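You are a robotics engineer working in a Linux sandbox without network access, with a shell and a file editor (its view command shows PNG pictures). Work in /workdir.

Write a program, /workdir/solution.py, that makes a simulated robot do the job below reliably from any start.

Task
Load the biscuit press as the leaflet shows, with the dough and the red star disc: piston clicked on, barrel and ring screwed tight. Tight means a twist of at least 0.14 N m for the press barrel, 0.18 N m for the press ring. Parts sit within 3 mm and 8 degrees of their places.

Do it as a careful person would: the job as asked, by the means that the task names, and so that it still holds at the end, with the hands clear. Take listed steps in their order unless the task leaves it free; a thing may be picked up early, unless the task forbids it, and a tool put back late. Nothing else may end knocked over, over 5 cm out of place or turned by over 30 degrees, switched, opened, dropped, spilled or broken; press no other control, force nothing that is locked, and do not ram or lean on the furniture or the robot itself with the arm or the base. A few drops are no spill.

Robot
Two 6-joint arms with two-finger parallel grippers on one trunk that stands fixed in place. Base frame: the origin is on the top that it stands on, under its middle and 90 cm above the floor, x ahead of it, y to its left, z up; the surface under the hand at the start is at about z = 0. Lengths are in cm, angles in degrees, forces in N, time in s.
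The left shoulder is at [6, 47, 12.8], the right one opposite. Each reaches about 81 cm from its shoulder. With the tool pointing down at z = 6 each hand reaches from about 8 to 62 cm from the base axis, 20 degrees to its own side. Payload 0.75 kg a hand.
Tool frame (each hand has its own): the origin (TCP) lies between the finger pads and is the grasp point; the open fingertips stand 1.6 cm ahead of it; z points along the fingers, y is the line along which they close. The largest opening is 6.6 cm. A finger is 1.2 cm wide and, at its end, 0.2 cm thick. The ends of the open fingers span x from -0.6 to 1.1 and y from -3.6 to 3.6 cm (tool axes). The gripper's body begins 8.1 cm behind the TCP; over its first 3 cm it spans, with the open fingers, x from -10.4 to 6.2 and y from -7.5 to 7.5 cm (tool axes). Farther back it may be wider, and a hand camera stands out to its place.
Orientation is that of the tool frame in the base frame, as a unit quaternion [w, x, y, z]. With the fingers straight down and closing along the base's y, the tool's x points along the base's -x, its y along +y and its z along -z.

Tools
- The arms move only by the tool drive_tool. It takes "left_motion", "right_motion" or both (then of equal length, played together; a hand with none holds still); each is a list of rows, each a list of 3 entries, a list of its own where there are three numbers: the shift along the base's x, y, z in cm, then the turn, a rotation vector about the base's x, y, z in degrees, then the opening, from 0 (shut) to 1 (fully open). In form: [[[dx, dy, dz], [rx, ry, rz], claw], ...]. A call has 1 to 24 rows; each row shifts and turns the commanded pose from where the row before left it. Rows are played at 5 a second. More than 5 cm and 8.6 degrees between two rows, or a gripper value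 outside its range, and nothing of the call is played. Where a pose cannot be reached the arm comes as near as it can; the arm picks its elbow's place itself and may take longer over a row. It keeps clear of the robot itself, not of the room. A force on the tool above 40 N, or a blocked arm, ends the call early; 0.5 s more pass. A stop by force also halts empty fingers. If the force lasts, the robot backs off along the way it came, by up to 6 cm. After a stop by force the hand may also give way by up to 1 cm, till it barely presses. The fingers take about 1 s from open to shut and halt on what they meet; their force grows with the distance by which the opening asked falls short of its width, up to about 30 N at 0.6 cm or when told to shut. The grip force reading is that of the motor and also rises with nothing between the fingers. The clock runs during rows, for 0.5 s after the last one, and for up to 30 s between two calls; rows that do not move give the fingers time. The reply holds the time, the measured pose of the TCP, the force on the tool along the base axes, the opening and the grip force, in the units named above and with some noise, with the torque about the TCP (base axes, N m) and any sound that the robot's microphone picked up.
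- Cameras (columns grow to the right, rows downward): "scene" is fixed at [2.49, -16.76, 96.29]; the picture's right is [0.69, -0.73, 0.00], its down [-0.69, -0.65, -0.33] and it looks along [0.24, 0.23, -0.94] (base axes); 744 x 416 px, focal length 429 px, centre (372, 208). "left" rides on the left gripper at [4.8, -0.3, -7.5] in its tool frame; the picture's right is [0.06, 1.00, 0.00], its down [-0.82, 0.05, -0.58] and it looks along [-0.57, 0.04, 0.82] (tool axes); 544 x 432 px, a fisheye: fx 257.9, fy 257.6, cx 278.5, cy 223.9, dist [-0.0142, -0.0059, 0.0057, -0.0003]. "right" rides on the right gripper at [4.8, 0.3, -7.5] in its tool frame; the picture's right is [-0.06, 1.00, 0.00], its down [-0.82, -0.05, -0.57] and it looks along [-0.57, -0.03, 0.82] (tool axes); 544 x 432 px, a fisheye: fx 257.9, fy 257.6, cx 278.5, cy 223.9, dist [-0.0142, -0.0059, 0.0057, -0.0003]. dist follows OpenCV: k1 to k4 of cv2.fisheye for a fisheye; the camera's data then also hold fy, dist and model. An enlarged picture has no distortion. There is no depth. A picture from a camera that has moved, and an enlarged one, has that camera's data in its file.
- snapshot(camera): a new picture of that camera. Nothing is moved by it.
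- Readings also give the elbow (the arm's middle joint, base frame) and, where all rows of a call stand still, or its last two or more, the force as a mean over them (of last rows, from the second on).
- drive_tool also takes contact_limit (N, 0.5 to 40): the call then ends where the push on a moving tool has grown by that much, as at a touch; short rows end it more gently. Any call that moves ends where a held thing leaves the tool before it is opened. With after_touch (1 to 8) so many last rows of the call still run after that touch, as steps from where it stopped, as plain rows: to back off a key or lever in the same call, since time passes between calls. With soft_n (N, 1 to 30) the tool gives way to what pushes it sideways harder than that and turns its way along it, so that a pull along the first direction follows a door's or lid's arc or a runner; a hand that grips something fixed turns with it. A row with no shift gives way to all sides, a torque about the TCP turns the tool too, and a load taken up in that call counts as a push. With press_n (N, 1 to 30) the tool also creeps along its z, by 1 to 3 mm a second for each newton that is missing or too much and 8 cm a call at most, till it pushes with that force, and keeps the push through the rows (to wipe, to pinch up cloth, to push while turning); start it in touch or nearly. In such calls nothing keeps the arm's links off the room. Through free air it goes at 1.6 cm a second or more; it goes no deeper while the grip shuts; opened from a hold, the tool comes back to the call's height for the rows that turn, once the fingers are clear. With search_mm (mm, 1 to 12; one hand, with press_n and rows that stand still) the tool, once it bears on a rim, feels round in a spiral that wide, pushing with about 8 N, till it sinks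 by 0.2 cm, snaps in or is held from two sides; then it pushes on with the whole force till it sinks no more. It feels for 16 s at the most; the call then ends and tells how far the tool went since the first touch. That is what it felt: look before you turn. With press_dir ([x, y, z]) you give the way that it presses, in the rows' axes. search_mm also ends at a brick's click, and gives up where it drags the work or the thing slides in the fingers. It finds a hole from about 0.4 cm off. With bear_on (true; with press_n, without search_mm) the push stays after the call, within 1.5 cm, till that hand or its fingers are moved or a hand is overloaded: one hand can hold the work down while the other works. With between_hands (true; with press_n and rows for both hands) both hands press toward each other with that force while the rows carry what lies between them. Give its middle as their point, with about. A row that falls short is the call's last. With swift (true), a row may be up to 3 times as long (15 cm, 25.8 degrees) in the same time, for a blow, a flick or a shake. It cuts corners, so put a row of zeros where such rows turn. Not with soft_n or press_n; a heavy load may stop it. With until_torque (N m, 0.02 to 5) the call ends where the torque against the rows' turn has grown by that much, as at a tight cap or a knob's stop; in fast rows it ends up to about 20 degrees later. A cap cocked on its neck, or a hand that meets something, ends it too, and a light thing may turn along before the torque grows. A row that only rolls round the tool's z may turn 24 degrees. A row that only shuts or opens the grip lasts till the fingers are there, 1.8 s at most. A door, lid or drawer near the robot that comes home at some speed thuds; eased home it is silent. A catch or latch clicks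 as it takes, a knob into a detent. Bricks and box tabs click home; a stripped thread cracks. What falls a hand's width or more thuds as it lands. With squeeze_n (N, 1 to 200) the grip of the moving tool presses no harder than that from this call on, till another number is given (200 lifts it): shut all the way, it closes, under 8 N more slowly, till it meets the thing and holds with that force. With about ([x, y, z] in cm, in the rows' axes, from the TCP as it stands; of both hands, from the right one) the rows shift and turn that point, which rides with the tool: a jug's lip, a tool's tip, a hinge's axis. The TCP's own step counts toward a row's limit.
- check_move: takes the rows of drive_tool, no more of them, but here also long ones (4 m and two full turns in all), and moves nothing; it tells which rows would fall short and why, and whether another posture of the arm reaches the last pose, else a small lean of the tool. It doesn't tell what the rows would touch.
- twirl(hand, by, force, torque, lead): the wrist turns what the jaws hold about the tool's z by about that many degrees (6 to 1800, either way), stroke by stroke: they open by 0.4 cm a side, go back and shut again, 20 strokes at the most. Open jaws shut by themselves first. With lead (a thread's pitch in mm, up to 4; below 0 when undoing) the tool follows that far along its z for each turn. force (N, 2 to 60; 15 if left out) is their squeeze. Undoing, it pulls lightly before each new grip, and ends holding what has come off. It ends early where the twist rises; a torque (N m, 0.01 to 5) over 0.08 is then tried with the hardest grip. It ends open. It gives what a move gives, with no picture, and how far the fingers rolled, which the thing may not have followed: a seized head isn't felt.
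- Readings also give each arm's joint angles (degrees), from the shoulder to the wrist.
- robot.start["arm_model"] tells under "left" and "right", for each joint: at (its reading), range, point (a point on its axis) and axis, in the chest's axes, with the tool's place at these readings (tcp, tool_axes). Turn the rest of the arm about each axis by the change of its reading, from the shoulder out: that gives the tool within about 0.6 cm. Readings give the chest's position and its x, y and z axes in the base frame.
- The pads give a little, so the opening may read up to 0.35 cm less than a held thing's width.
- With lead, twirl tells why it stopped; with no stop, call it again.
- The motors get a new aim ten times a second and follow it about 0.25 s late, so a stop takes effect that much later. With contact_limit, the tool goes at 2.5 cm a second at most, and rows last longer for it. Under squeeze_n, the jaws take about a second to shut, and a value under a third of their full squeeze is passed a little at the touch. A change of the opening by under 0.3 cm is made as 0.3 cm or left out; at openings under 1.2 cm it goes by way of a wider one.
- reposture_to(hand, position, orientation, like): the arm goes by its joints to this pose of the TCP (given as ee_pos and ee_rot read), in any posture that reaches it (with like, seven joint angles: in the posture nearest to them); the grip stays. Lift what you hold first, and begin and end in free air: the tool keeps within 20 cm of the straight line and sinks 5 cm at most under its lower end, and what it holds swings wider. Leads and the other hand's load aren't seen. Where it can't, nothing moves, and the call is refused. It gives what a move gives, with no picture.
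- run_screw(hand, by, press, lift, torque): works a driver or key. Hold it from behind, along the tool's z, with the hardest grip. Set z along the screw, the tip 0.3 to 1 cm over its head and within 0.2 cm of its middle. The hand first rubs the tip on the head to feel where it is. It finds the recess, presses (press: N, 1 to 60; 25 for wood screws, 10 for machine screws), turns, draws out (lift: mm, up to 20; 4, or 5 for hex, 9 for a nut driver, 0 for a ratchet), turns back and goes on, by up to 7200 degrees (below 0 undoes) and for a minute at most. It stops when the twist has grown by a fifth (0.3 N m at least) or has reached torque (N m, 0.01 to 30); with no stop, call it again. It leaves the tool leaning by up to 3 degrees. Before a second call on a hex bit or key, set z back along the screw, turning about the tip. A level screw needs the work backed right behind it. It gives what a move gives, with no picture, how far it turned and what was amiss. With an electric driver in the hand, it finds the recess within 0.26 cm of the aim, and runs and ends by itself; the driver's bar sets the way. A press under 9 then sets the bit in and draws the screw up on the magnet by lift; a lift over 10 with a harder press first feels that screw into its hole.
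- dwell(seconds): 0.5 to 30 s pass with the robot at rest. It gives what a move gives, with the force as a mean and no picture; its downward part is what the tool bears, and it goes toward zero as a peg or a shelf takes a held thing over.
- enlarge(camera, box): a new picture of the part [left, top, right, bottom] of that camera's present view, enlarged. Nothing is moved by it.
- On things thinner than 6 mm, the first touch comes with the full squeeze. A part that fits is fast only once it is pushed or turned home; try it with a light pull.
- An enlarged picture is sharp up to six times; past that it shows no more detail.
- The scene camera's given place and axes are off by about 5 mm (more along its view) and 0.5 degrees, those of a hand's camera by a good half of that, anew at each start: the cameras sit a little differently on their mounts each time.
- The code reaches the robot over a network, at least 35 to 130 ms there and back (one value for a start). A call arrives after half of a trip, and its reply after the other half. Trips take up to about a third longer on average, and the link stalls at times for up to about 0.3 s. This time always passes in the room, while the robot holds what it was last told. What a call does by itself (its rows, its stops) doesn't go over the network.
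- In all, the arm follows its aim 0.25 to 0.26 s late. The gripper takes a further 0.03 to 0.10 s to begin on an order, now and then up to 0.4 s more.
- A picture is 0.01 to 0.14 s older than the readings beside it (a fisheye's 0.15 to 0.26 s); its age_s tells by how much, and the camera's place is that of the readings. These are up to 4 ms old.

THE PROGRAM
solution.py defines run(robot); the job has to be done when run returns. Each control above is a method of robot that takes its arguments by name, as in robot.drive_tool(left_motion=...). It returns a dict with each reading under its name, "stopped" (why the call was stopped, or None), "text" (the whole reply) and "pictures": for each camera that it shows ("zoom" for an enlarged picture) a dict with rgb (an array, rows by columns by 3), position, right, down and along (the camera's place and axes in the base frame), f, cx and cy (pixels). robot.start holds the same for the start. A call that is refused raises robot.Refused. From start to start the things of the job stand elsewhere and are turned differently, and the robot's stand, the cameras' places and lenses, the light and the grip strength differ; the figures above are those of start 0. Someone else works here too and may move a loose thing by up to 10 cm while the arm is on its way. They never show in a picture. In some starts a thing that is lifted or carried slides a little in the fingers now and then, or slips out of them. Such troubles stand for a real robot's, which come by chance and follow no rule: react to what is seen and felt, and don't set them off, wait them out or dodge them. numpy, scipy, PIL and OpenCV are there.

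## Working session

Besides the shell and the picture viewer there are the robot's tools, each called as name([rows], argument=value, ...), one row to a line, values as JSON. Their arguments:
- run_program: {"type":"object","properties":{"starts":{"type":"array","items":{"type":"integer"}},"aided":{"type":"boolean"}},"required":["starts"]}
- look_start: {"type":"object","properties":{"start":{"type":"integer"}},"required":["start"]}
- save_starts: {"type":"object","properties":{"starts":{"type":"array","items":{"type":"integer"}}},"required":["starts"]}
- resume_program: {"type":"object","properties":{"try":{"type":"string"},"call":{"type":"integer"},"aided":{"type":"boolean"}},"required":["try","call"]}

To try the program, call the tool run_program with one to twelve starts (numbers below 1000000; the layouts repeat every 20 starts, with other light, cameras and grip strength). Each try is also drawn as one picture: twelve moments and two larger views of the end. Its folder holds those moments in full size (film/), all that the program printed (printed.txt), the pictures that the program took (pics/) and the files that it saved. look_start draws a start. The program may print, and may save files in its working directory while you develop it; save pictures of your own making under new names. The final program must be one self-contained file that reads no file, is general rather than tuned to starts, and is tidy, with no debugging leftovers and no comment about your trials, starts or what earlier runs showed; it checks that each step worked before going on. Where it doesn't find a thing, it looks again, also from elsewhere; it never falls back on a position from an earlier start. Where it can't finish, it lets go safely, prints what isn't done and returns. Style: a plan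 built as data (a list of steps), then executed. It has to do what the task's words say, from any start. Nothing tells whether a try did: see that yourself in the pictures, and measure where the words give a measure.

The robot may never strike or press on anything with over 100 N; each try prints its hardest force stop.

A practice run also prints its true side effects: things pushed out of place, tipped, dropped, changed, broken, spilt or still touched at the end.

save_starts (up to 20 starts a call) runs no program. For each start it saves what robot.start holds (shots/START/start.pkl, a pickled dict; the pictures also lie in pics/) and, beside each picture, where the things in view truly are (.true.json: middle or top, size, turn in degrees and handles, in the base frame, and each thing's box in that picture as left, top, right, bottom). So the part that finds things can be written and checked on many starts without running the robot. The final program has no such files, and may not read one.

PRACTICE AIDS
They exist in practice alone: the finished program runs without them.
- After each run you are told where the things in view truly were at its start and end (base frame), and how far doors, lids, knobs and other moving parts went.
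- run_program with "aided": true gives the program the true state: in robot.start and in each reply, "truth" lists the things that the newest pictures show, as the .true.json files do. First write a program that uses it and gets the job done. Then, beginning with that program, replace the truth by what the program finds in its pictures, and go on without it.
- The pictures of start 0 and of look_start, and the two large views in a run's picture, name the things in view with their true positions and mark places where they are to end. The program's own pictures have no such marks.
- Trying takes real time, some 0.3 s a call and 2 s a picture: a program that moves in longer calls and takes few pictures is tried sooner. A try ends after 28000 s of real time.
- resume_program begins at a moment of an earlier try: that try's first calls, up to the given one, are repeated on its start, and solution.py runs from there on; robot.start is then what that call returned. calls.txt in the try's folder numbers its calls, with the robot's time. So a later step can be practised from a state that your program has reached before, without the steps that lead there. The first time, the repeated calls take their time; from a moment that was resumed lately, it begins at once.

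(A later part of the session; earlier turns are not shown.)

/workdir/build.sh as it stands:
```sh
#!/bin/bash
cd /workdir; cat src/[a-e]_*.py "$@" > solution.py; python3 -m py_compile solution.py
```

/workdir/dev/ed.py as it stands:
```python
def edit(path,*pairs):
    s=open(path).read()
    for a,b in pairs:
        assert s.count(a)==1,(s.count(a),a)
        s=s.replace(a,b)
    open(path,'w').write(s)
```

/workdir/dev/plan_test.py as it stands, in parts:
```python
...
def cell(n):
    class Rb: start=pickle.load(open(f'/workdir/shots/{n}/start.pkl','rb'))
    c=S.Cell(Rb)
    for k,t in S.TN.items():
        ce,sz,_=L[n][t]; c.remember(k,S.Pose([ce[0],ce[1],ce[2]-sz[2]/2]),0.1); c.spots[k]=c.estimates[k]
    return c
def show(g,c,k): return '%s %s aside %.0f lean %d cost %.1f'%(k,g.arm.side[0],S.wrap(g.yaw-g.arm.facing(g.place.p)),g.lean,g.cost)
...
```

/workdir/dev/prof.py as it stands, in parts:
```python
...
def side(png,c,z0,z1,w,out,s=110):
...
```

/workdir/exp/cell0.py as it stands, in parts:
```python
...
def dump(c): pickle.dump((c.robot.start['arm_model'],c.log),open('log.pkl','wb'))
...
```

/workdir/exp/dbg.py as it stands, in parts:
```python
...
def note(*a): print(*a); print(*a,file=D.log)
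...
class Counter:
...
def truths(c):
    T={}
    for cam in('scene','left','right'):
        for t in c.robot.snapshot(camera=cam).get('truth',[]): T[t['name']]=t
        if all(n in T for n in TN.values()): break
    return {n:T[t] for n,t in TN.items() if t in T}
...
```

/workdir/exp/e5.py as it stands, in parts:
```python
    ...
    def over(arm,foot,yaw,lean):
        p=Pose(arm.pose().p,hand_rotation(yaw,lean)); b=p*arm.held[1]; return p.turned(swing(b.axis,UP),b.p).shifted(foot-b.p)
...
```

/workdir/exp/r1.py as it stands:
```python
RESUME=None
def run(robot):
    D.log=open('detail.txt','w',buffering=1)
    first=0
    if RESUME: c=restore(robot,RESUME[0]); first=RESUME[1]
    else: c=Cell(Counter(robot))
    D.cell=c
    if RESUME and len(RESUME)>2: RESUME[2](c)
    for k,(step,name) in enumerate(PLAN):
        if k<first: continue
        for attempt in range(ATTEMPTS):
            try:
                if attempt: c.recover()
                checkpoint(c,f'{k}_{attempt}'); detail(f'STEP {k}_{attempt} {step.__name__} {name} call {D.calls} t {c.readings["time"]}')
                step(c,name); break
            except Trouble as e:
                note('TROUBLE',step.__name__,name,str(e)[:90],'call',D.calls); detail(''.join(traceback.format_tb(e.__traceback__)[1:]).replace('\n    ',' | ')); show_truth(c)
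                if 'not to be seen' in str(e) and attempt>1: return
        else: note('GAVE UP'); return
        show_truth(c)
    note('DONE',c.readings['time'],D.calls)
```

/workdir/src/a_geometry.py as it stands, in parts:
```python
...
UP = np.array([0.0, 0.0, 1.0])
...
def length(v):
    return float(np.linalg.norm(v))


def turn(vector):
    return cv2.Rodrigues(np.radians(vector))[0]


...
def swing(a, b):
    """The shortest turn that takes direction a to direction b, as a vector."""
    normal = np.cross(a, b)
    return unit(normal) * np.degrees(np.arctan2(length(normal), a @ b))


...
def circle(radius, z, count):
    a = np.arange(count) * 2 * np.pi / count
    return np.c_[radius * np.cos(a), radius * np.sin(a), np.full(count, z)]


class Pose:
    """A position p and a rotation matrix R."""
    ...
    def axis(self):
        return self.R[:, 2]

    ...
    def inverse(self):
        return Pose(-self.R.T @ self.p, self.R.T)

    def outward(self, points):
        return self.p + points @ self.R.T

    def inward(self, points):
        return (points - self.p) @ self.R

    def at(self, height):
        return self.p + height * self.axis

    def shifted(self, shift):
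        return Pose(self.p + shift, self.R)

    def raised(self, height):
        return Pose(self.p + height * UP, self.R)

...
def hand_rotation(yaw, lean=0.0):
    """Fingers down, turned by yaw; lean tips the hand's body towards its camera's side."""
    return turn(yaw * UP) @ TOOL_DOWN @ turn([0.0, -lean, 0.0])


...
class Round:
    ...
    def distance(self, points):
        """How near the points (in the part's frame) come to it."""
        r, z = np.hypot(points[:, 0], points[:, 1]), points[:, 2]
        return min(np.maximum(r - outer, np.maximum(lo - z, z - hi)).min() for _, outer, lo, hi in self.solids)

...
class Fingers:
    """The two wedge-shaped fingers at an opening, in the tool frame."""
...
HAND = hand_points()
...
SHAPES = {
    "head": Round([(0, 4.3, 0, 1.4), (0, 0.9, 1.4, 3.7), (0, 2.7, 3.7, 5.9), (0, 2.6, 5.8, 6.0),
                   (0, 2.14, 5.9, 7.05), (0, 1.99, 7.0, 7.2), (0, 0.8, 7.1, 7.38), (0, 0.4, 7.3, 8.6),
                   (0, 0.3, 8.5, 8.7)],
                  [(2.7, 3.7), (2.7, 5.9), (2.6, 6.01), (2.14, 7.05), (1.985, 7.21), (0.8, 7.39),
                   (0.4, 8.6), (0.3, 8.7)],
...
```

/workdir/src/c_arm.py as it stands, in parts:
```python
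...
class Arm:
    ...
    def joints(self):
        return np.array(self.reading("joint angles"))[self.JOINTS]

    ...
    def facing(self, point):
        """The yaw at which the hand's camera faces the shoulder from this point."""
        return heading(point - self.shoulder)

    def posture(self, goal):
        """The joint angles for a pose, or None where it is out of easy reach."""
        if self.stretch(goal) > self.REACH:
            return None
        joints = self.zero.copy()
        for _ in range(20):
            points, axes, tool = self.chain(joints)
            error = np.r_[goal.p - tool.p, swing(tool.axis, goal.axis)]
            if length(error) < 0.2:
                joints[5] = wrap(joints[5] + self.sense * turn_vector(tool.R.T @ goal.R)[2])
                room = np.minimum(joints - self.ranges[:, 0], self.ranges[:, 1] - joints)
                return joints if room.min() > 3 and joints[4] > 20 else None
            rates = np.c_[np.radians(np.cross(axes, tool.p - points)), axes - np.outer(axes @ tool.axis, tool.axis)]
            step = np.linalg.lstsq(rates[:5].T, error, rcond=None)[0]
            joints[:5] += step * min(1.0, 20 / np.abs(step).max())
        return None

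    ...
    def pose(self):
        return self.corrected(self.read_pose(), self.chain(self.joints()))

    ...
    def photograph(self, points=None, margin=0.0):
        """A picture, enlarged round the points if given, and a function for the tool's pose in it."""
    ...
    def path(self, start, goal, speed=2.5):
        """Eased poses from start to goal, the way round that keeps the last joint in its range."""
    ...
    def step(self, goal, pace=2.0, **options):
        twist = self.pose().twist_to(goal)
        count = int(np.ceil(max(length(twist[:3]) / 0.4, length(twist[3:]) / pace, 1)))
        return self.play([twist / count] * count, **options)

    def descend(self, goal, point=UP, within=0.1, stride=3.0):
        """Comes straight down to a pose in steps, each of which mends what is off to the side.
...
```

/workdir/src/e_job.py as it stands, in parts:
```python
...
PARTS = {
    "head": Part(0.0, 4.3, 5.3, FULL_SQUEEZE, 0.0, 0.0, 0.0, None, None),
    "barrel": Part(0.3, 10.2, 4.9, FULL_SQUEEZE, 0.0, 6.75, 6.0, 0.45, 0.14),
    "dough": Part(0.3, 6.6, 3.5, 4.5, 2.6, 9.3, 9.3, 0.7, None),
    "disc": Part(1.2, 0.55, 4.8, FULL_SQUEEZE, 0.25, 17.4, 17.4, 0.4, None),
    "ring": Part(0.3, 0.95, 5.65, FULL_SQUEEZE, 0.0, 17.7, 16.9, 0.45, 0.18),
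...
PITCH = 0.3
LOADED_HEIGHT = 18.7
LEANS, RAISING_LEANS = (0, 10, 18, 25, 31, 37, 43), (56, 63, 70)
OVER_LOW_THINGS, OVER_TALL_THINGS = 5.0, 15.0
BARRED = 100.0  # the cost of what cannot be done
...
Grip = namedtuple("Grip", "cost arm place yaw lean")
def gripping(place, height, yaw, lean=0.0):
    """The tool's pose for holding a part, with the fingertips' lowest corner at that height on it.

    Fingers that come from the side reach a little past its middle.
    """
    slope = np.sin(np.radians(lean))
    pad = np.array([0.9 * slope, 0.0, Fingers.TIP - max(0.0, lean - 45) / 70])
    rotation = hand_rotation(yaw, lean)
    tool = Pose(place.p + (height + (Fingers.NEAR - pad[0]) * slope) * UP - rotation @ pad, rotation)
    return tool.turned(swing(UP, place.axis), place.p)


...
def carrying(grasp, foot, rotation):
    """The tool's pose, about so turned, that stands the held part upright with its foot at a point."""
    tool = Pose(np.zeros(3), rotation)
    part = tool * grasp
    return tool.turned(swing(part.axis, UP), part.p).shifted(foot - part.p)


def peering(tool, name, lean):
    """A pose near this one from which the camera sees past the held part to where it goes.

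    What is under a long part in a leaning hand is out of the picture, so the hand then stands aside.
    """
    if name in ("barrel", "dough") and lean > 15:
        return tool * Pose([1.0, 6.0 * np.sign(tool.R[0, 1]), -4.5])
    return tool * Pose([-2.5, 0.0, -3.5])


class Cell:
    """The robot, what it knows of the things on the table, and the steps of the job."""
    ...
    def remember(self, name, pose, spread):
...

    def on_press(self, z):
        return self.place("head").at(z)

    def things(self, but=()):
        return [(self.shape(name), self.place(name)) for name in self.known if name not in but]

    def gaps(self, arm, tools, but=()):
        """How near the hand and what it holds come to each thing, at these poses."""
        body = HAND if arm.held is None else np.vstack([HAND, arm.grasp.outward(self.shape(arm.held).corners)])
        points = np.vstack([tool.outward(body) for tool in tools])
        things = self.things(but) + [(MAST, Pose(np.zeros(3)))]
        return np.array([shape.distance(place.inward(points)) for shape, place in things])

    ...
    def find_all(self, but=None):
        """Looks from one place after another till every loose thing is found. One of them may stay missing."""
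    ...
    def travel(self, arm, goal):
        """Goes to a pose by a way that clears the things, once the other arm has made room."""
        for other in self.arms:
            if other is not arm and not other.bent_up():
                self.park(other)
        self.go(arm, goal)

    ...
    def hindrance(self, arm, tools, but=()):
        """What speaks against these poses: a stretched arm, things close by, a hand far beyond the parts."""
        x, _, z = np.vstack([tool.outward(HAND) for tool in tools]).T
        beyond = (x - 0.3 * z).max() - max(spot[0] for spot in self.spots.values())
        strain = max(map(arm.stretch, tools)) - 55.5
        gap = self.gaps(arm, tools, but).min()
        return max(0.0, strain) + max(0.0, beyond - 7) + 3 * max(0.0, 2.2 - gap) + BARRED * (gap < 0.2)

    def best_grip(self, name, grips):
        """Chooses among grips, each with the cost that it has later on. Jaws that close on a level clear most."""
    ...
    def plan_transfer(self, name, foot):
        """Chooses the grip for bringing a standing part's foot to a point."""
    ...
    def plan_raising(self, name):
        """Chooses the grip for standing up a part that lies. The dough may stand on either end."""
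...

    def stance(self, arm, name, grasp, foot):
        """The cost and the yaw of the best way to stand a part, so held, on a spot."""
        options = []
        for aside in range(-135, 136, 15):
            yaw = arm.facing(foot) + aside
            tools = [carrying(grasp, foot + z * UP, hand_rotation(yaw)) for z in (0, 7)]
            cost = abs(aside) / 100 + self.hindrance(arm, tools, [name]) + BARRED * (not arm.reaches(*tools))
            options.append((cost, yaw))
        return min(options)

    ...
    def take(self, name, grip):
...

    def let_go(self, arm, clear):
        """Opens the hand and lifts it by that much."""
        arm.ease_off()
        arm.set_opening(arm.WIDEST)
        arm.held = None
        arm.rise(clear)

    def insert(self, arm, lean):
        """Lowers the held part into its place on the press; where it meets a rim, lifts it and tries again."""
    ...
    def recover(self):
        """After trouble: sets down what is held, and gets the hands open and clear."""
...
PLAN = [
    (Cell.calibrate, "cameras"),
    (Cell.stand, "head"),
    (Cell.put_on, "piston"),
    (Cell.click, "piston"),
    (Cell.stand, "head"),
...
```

```bash
cd /workdir && mkdir -p old/c8a && cp src/*.py old/c8a/ && python3 - <<'E'
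import sys; sys.path.insert(0,'dev')
from ed import edit
edit('src/e_job.py',
("""LEANS, RAISING_LEANS = (0, 10, 18, 25, 31, 37, 43), (56, 63, 70)
""","""LEANS, RAISING_LEANS, TURNING_LEANS = (0, 10, 18, 25, 31, 37, 43), (56, 63, 70, 80, 90, 100), (-25, -31, -37)
"""),
("""    pad = np.array([0.9 * slope, 0.0, Fingers.TIP - max(0.0, lean - 45) / 70])
    rotation = hand_rotation(yaw, lean)
    tool = Pose(place.p + (height + (Fingers.NEAR - pad[0]) * slope) * UP - rotation @ pad, rotation)
""","""    pad = np.array([0.9 * max(0.0, slope), 0.0, Fingers.TIP - max(0.0, lean - 45) / 70])
    rotation, corner = hand_rotation(yaw, lean), Fingers.NEAR if lean > 0 else Fingers.FAR
    tool = Pose(place.p + (height + (corner - pad[0]) * slope) * UP - rotation @ pad, rotation)
"""),
("""def peering(tool, name, lean):
""","""def on_edge(name):
    \"\"\"The frame in a flat part that is upright when it stands on its edge; the origin is where it will tip to.\"\"\"
    shape = SHAPES[name]
    return Pose([-shape.radius, 0.0, shape.height + shape.radius], turn([0.0, 90.0, 0.0]))


def peering(tool, name, lean):
"""),
("""        \"\"\"What speaks against these poses: a stretched arm, things close by, a hand far beyond the parts.\"\"\"
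        x, _, z = np.vstack([tool.outward(HAND) for tool in tools]).T
        beyond = (x - 0.3 * z).max() - max(spot[0] for spot in self.spots.values())
        strain = max(map(arm.stretch, tools)) - 55.5
        gap = self.gaps(arm, tools, but).min()
        return max(0.0, strain) + max(0.0, beyond - 7) + 3 * max(0.0, 2.2 - gap) + BARRED * (gap < 0.2)
""","""        \"\"\"What speaks against these poses: a stretched arm, things or the trays close by, the leaflet's side.\"\"\"
        x, _, z = np.vstack([tool.outward(HAND) for tool in tools]).T
        beyond = (x - 0.3 * z).max() - self.farthest()
        strain = max(map(arm.stretch, tools)) - 55.5
        over_trays = min(tool.outward(HAND[HAND[:, 2] < -6])[:, 2].min() for tool in tools) - TRAY_HEIGHT
        gap = min(self.gaps(arm, tools, but).min(), 2 * over_trays)
        return max(0.0, strain) + max(0.0, beyond - 7) + 3 * max(0.0, 2.2 - gap) + BARRED * (gap < 0.2)
"""),
("""LOADED_HEIGHT = 18.7
""","""LOADED_HEIGHT, TRAY_HEIGHT = 18.7, 1.4
"""),
("""    def on_press(self, z):
""","""    def farthest(self):
        \"\"\"How far ahead the parts stood at the most. The leaflet stands some way beyond.\"\"\"
        return max(spot[0] for spot in self.spots.values())

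    def on_press(self, z):
"""),
("""    def stance(self, arm, name, grasp, foot):
""","""    def plan_turning(self, name):
        \"\"\"Chooses the grip for standing a flat part on its edge where it is.\"\"\"
        place, grips = self.place(name), []
        for arm, lean in product(self.arms, TURNING_LEANS):
            grasp = gripping(Pose(np.zeros(3)), PARTS[name].grip, 0, lean).inverse() * on_edge(name)
            cost = self.stance(arm, name, grasp, place.p * [1, 1, 0])[0]
            grips += [Grip(cost, arm, place, yaw, lean) for yaw in range(0, 360, 15)]
        return self.best_grip(name, grips)

    def stance(self, arm, name, grasp, foot):
"""),
("""    def let_go(self, arm, clear):
""","""    def turn_over(self, name):
        \"\"\"Stands a flat part on its edge and draws it on, so that it swivels in the fingers and tips over.\"\"\"
        grip, shape = self.plan_turning(name), SHAPES[name]
        arm, foot = grip.arm, grip.place.p * [1, 1, 0]
        self.take(name, grip)
        grasp = arm.grasp * on_edge(name)
        goal = carrying(grasp, foot, hand_rotation(self.stance(arm, name, grasp, foot)[1]))
        self.travel(arm, arm.pose().raised(OVER_LOW_THINGS))
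        self.travel(arm, goal.raised(OVER_LOW_THINGS))
        arm.descend(goal.raised(-1), within=0.3, stride=0.4)
        start, way = arm.pose(), (goal * arm.grasp).axis
        for angle in np.radians(np.arange(5, 55, 7)):
            arm.step(start.shifted(shape.radius * (np.sin(angle) * way + (np.cos(angle) - 1) * UP)))
        self.let_go(arm, 4)

    def let_go(self, arm, clear):
"""))
E
cat > exp/f1.py <<'E'
def _flip(c,name):
    c.find_all()
    for n in ('piston','ring','disc'):
        try:
            c.turn_over(n); T=truths(c).get(n); note('FLIPPED',n,T and (T['centre'],T['tilt']))
        except Trouble as e: note('T',n,e); c.recover(); continue
        arm=min(c.arms,key=lambda a:length(c.lost[n]-a.shoulder)); p=np.array(T['centre'])*[1,1,0]
        for back,lean,aside in((27,0,3),(27,0,-3),(14,10,0),(5,25,0)):
            c.travel(arm,Pose(p+1.5*UP,hand_rotation(arm.facing(p),lean))*Pose([-1.8*(back>20),aside,-back]))
            if aside==3: arm.photograph()
            cam,tool=arm.photograph(np.array(T['centre'])+circle(3,0,12),1.3)
            pickle.dump((n,cam.rgb,cam.pose.p,cam.pose.R,cam.f,cam.centre,T),open(f'flip_{n}_{back}_{aside}.pkl','wb'))
PLAN[:]=[PLAN[0],(_flip,'all')]
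_fa=Cell.find_all
E
./build.sh exp/dbg.py exp/f1.py exp/r1.py && python3 - <<'E'
import sys; sys.path.insert(0,'/workdir/dev')
from plan_test import *
for n in (0,4,8,11):
    c=cell(n)
    for k in('piston','ring','disc'):
        try:
            g=c.plan_turning(k); gr=S.gripping(S.Pose(np.zeros(3)),S.PARTS[k].grip,0,g.lean).inverse()*S.on_edge(k); f=g.place.p*[1,1,0]
            cost,yaw=c.stance(g.arm,k,gr,f); t=S.carrying(gr,f,S.hand_rotation(yaw))
            print(n,show(g,c,k),'stance %.1f'%cost,'tool z %.1f'%t.p[2],'axis',t.axis.round(2),'x',t.R[:,0].round(2),g.arm.posture(t).round())
        except S.Trouble as e: print(n,k,e)
E
```

```text
0 piston l aside -120 lean -37 cost 12.9 stance 4.5 tool z 3.1 axis [ 0.69 -0.4  -0.6 ] x [-0.52  0.3  -0.8 ] [  77.   10.  140. -108.   37.  144.]
0 ring l aside 153 lean -37 cost 5.7 stance 0.2 tool z 3.9 axis [ 0.67 -0.44 -0.6 ] x [-0.5   0.33 -0.8 ] [  59.    0.  153. -138.   31.  158.]
0 disc r aside 155 lean -37 cost 9.1 stance 2.9 tool z 3.4 axis [ 0.79  0.14 -0.6 ] x [-0.59 -0.11 -0.8 ] [ 78.  11. 138. -86.  48. 140.]
4 piston l aside -147 lean -37 cost 9.9 stance 4.2 tool z 3.1 axis [-0.04 -0.8  -0.6 ] x [ 0.03  0.6  -0.8 ] [  66.    1.  157.  140.   34. -162.]
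4 ring l aside 163 lean -37 cost 3.6 stance 0.1 tool z 3.9 axis [ 0.23 -0.76 -0.6 ] x [-0.17  0.58 -0.8 ] [  41.  -12.  168.  132.   35. -158.]
4 disc r aside 154 lean -37 cost 7.4 stance 2.3 tool z 3.4 axis [ 0.72  0.35 -0.6 ] x [-0.54 -0.26 -0.8 ] [ 98.   6. 147. -86.  50. 145.]
8 piston l aside -126 lean -37 cost 15.0 stance 4.5 tool z 3.1 axis [ 0.79 -0.13 -0.6 ] x [-0.59  0.1  -0.8 ] [ 69.  26. 111. -80.  45. 123.]
8 ring l aside 154 lean -37 cost 6.6 stance 0.3 tool z 3.9 axis [ 0.15 -0.78 -0.6 ] x [-0.12  0.59 -0.8 ] [  33.    7.  143.  107.   37. -143.]
8 disc r aside -155 lean -37 cost 7.2 stance 2.0 tool z 3.4 axis [ 0.65  0.46 -0.6 ] x [-0.49 -0.34 -0.8 ] [  62.   -1.  157. -138.   33.  160.]
11 piston l aside -158 lean -37 cost 13.7 stance 4.4 tool z 3.1 axis [ 0.49 -0.63 -0.6 ] x [-0.37  0.48 -0.8 ] [ 102.    5.  150. -109.   40.  150.]
11 ring l aside -162 lean -37 cost 3.6 stance 0.1 tool z 3.9 axis [-0.04 -0.8  -0.6 ] x [ 0.03  0.6  -0.8 ] [  60.  -12.  169.  131.   35. -158.]
11 disc r aside 146 lean -37 cost 9.2 stance 3.1 tool z 3.4 axis [ 0.8   0.06 -0.6 ] x [-0.6  -0.04 -0.8 ] [107.  15. 131. -58.  66. 143.]
```

```bash
cd /workdir && python3 - <<'E'
import sys; sys.path.insert(0,'dev')
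from ed import edit
edit('src/c_arm.py',("""                return joints if room.min() > 3 and joints[4] > 20 else None
""","""                return joints if room.min() > 3 and abs(joints[3]) < 85 and joints[4] > 20 else None
"""))
E
./build.sh exp/dbg.py exp/f1.py exp/r1.py && cat > dev/mc.py <<'E'
"""Monte Carlo of the planner on parts that have fallen"""
import sys; sys.path.insert(0,'/workdir/dev')
from plan_test import *
import collections
rng=np.random.default_rng(1); ORDER=['piston','barrel','dough','disc','ring']
def scene(n,k):
    c=cell(n)
    for o in ORDER[:ORDER.index(k)]: del c.known[o]; c.fitted[o]=S.PARTS[o].seat
    return c
def sample(c,k,tilt):
    sh=S.SHAPES[k]
    while True:
        s=rng.uniform(0,1); p=(1-s)*c.spots[k]+s*c.on_press(0)+np.r_[rng.normal(0,5,2),0]; a=rng.uniform(0,2*np.pi)
        ax=np.array([np.cos(a)*np.sin(np.radians(tilt)),np.sin(a)*np.sin(np.radians(tilt)),np.cos(np.radians(tilt))])
        p[2]=0.2+sh.radius*np.sin(np.radians(tilt))+sh.height/2*ax[2]
        pose=S.Pose(p-ax*sh.height/2,S.turn(S.swing(S.UP,ax)))
        pts=np.vstack([pose.outward(S.circle(sh.radius,z,12)) for z in np.linspace(0,sh.height,6)])
        if all(s_.distance(pl.inward(pts))>0 for s_,pl in c.things([k])+[(S.MAST,S.Pose([0,0,0]))]) and p[0]>7 and p[0]<c.farthest()+7: return pose
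for mode in sys.argv[2:]:
    k,what=mode.split(':'); R=collections.Counter(); costs=[]; t0=time.time()
    for i in range(int(sys.argv[1])):
        c=scene(i%20,k); pose=sample(c,k,{'lie':90,'tilt':20,'flat':0,'turn':0}[what]); c.remember(k,pose,.1)
        try:
            g=c.plan_raising(k) if what=='lie' else c.plan_turning(k) if what=='turn' else c.plan_transfer(k,c.on_press(c.shape('head').height))
            R[g.lean]+=1; costs.append(g.cost)
        except S.Trouble: R['none']+=1; print('   none',i%20,pose.at(S.SHAPES[k].height/2).round(),pose.axis.round(1),'press',c.on_press(0)[:2])
    print(mode,dict(R),'cost',np.percentile(costs,[50,90,100]).round(),'%.1fs each'%((time.time()-t0)/int(sys.argv[1])))
E
python3 dev/mc.py 40 barrel:lie dough:lie ring:turn disc:turn
```

```text
   none 18 [24.  2.  3.] [ 1.  -0.3  0. ] press [25.6 -4.8]
barrel:lie {100: 11, 56: 9, 90: 7, 80: 4, 70: 4, 63: 4, 'none': 1} cost [12. 19. 26.] 0.5s each
dough:lie {80: 14, 63: 11, 56: 9, 70: 6} cost [12. 15. 19.] 0.7s each
   none 7 [21. 10.  1.] [0. 0. 1.] press [23.2  2.7]
   none 13 [11. -4.  1.] [0. 0. 1.] press [20.1 -0.6]
   none 1 [9. 3. 1.] [0. 0. 1.] press [13.9 -2.2]
   none 3 [10.  2.  1.] [0. 0. 1.] press [18.4  0.6]
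   none 15 [ 25. -14.   1.] [0. 0. 1.] press [30.5 -8.6]
   none 16 [ 24. -13.   1.] [0. 0. 1.] press [28.  -6.8]
ring:turn {-37: 34, 'none': 6} cost [ 8. 13. 23.] 0.6s each
   none 4 [18. -8.  1.] [0. 0. 1.] press [22.7 -3.4]
   none 13 [18. -8.  1.] [0. 0. 1.] press [20.1 -0.6]
   none 19 [22.  1.  1.] [0. 0. 1.] press [24.6  8.3]
disc:turn {-37: 37, 'none': 3} cost [12. 15. 21.] 0.6s each
```

```bash
cd /workdir && wc -l src/* && cat build.sh
```

```text
  266 src/a_geometry.py
  143 src/b_vision.py
   74 src/b_zdetect.py
  313 src/c_arm.py
  748 src/e_job.py
 1544 total
#!/bin/bash
cd /workdir; cat src/[a-e]_*.py "$@" > solution.py; python3 -m py_compile solution.py
```

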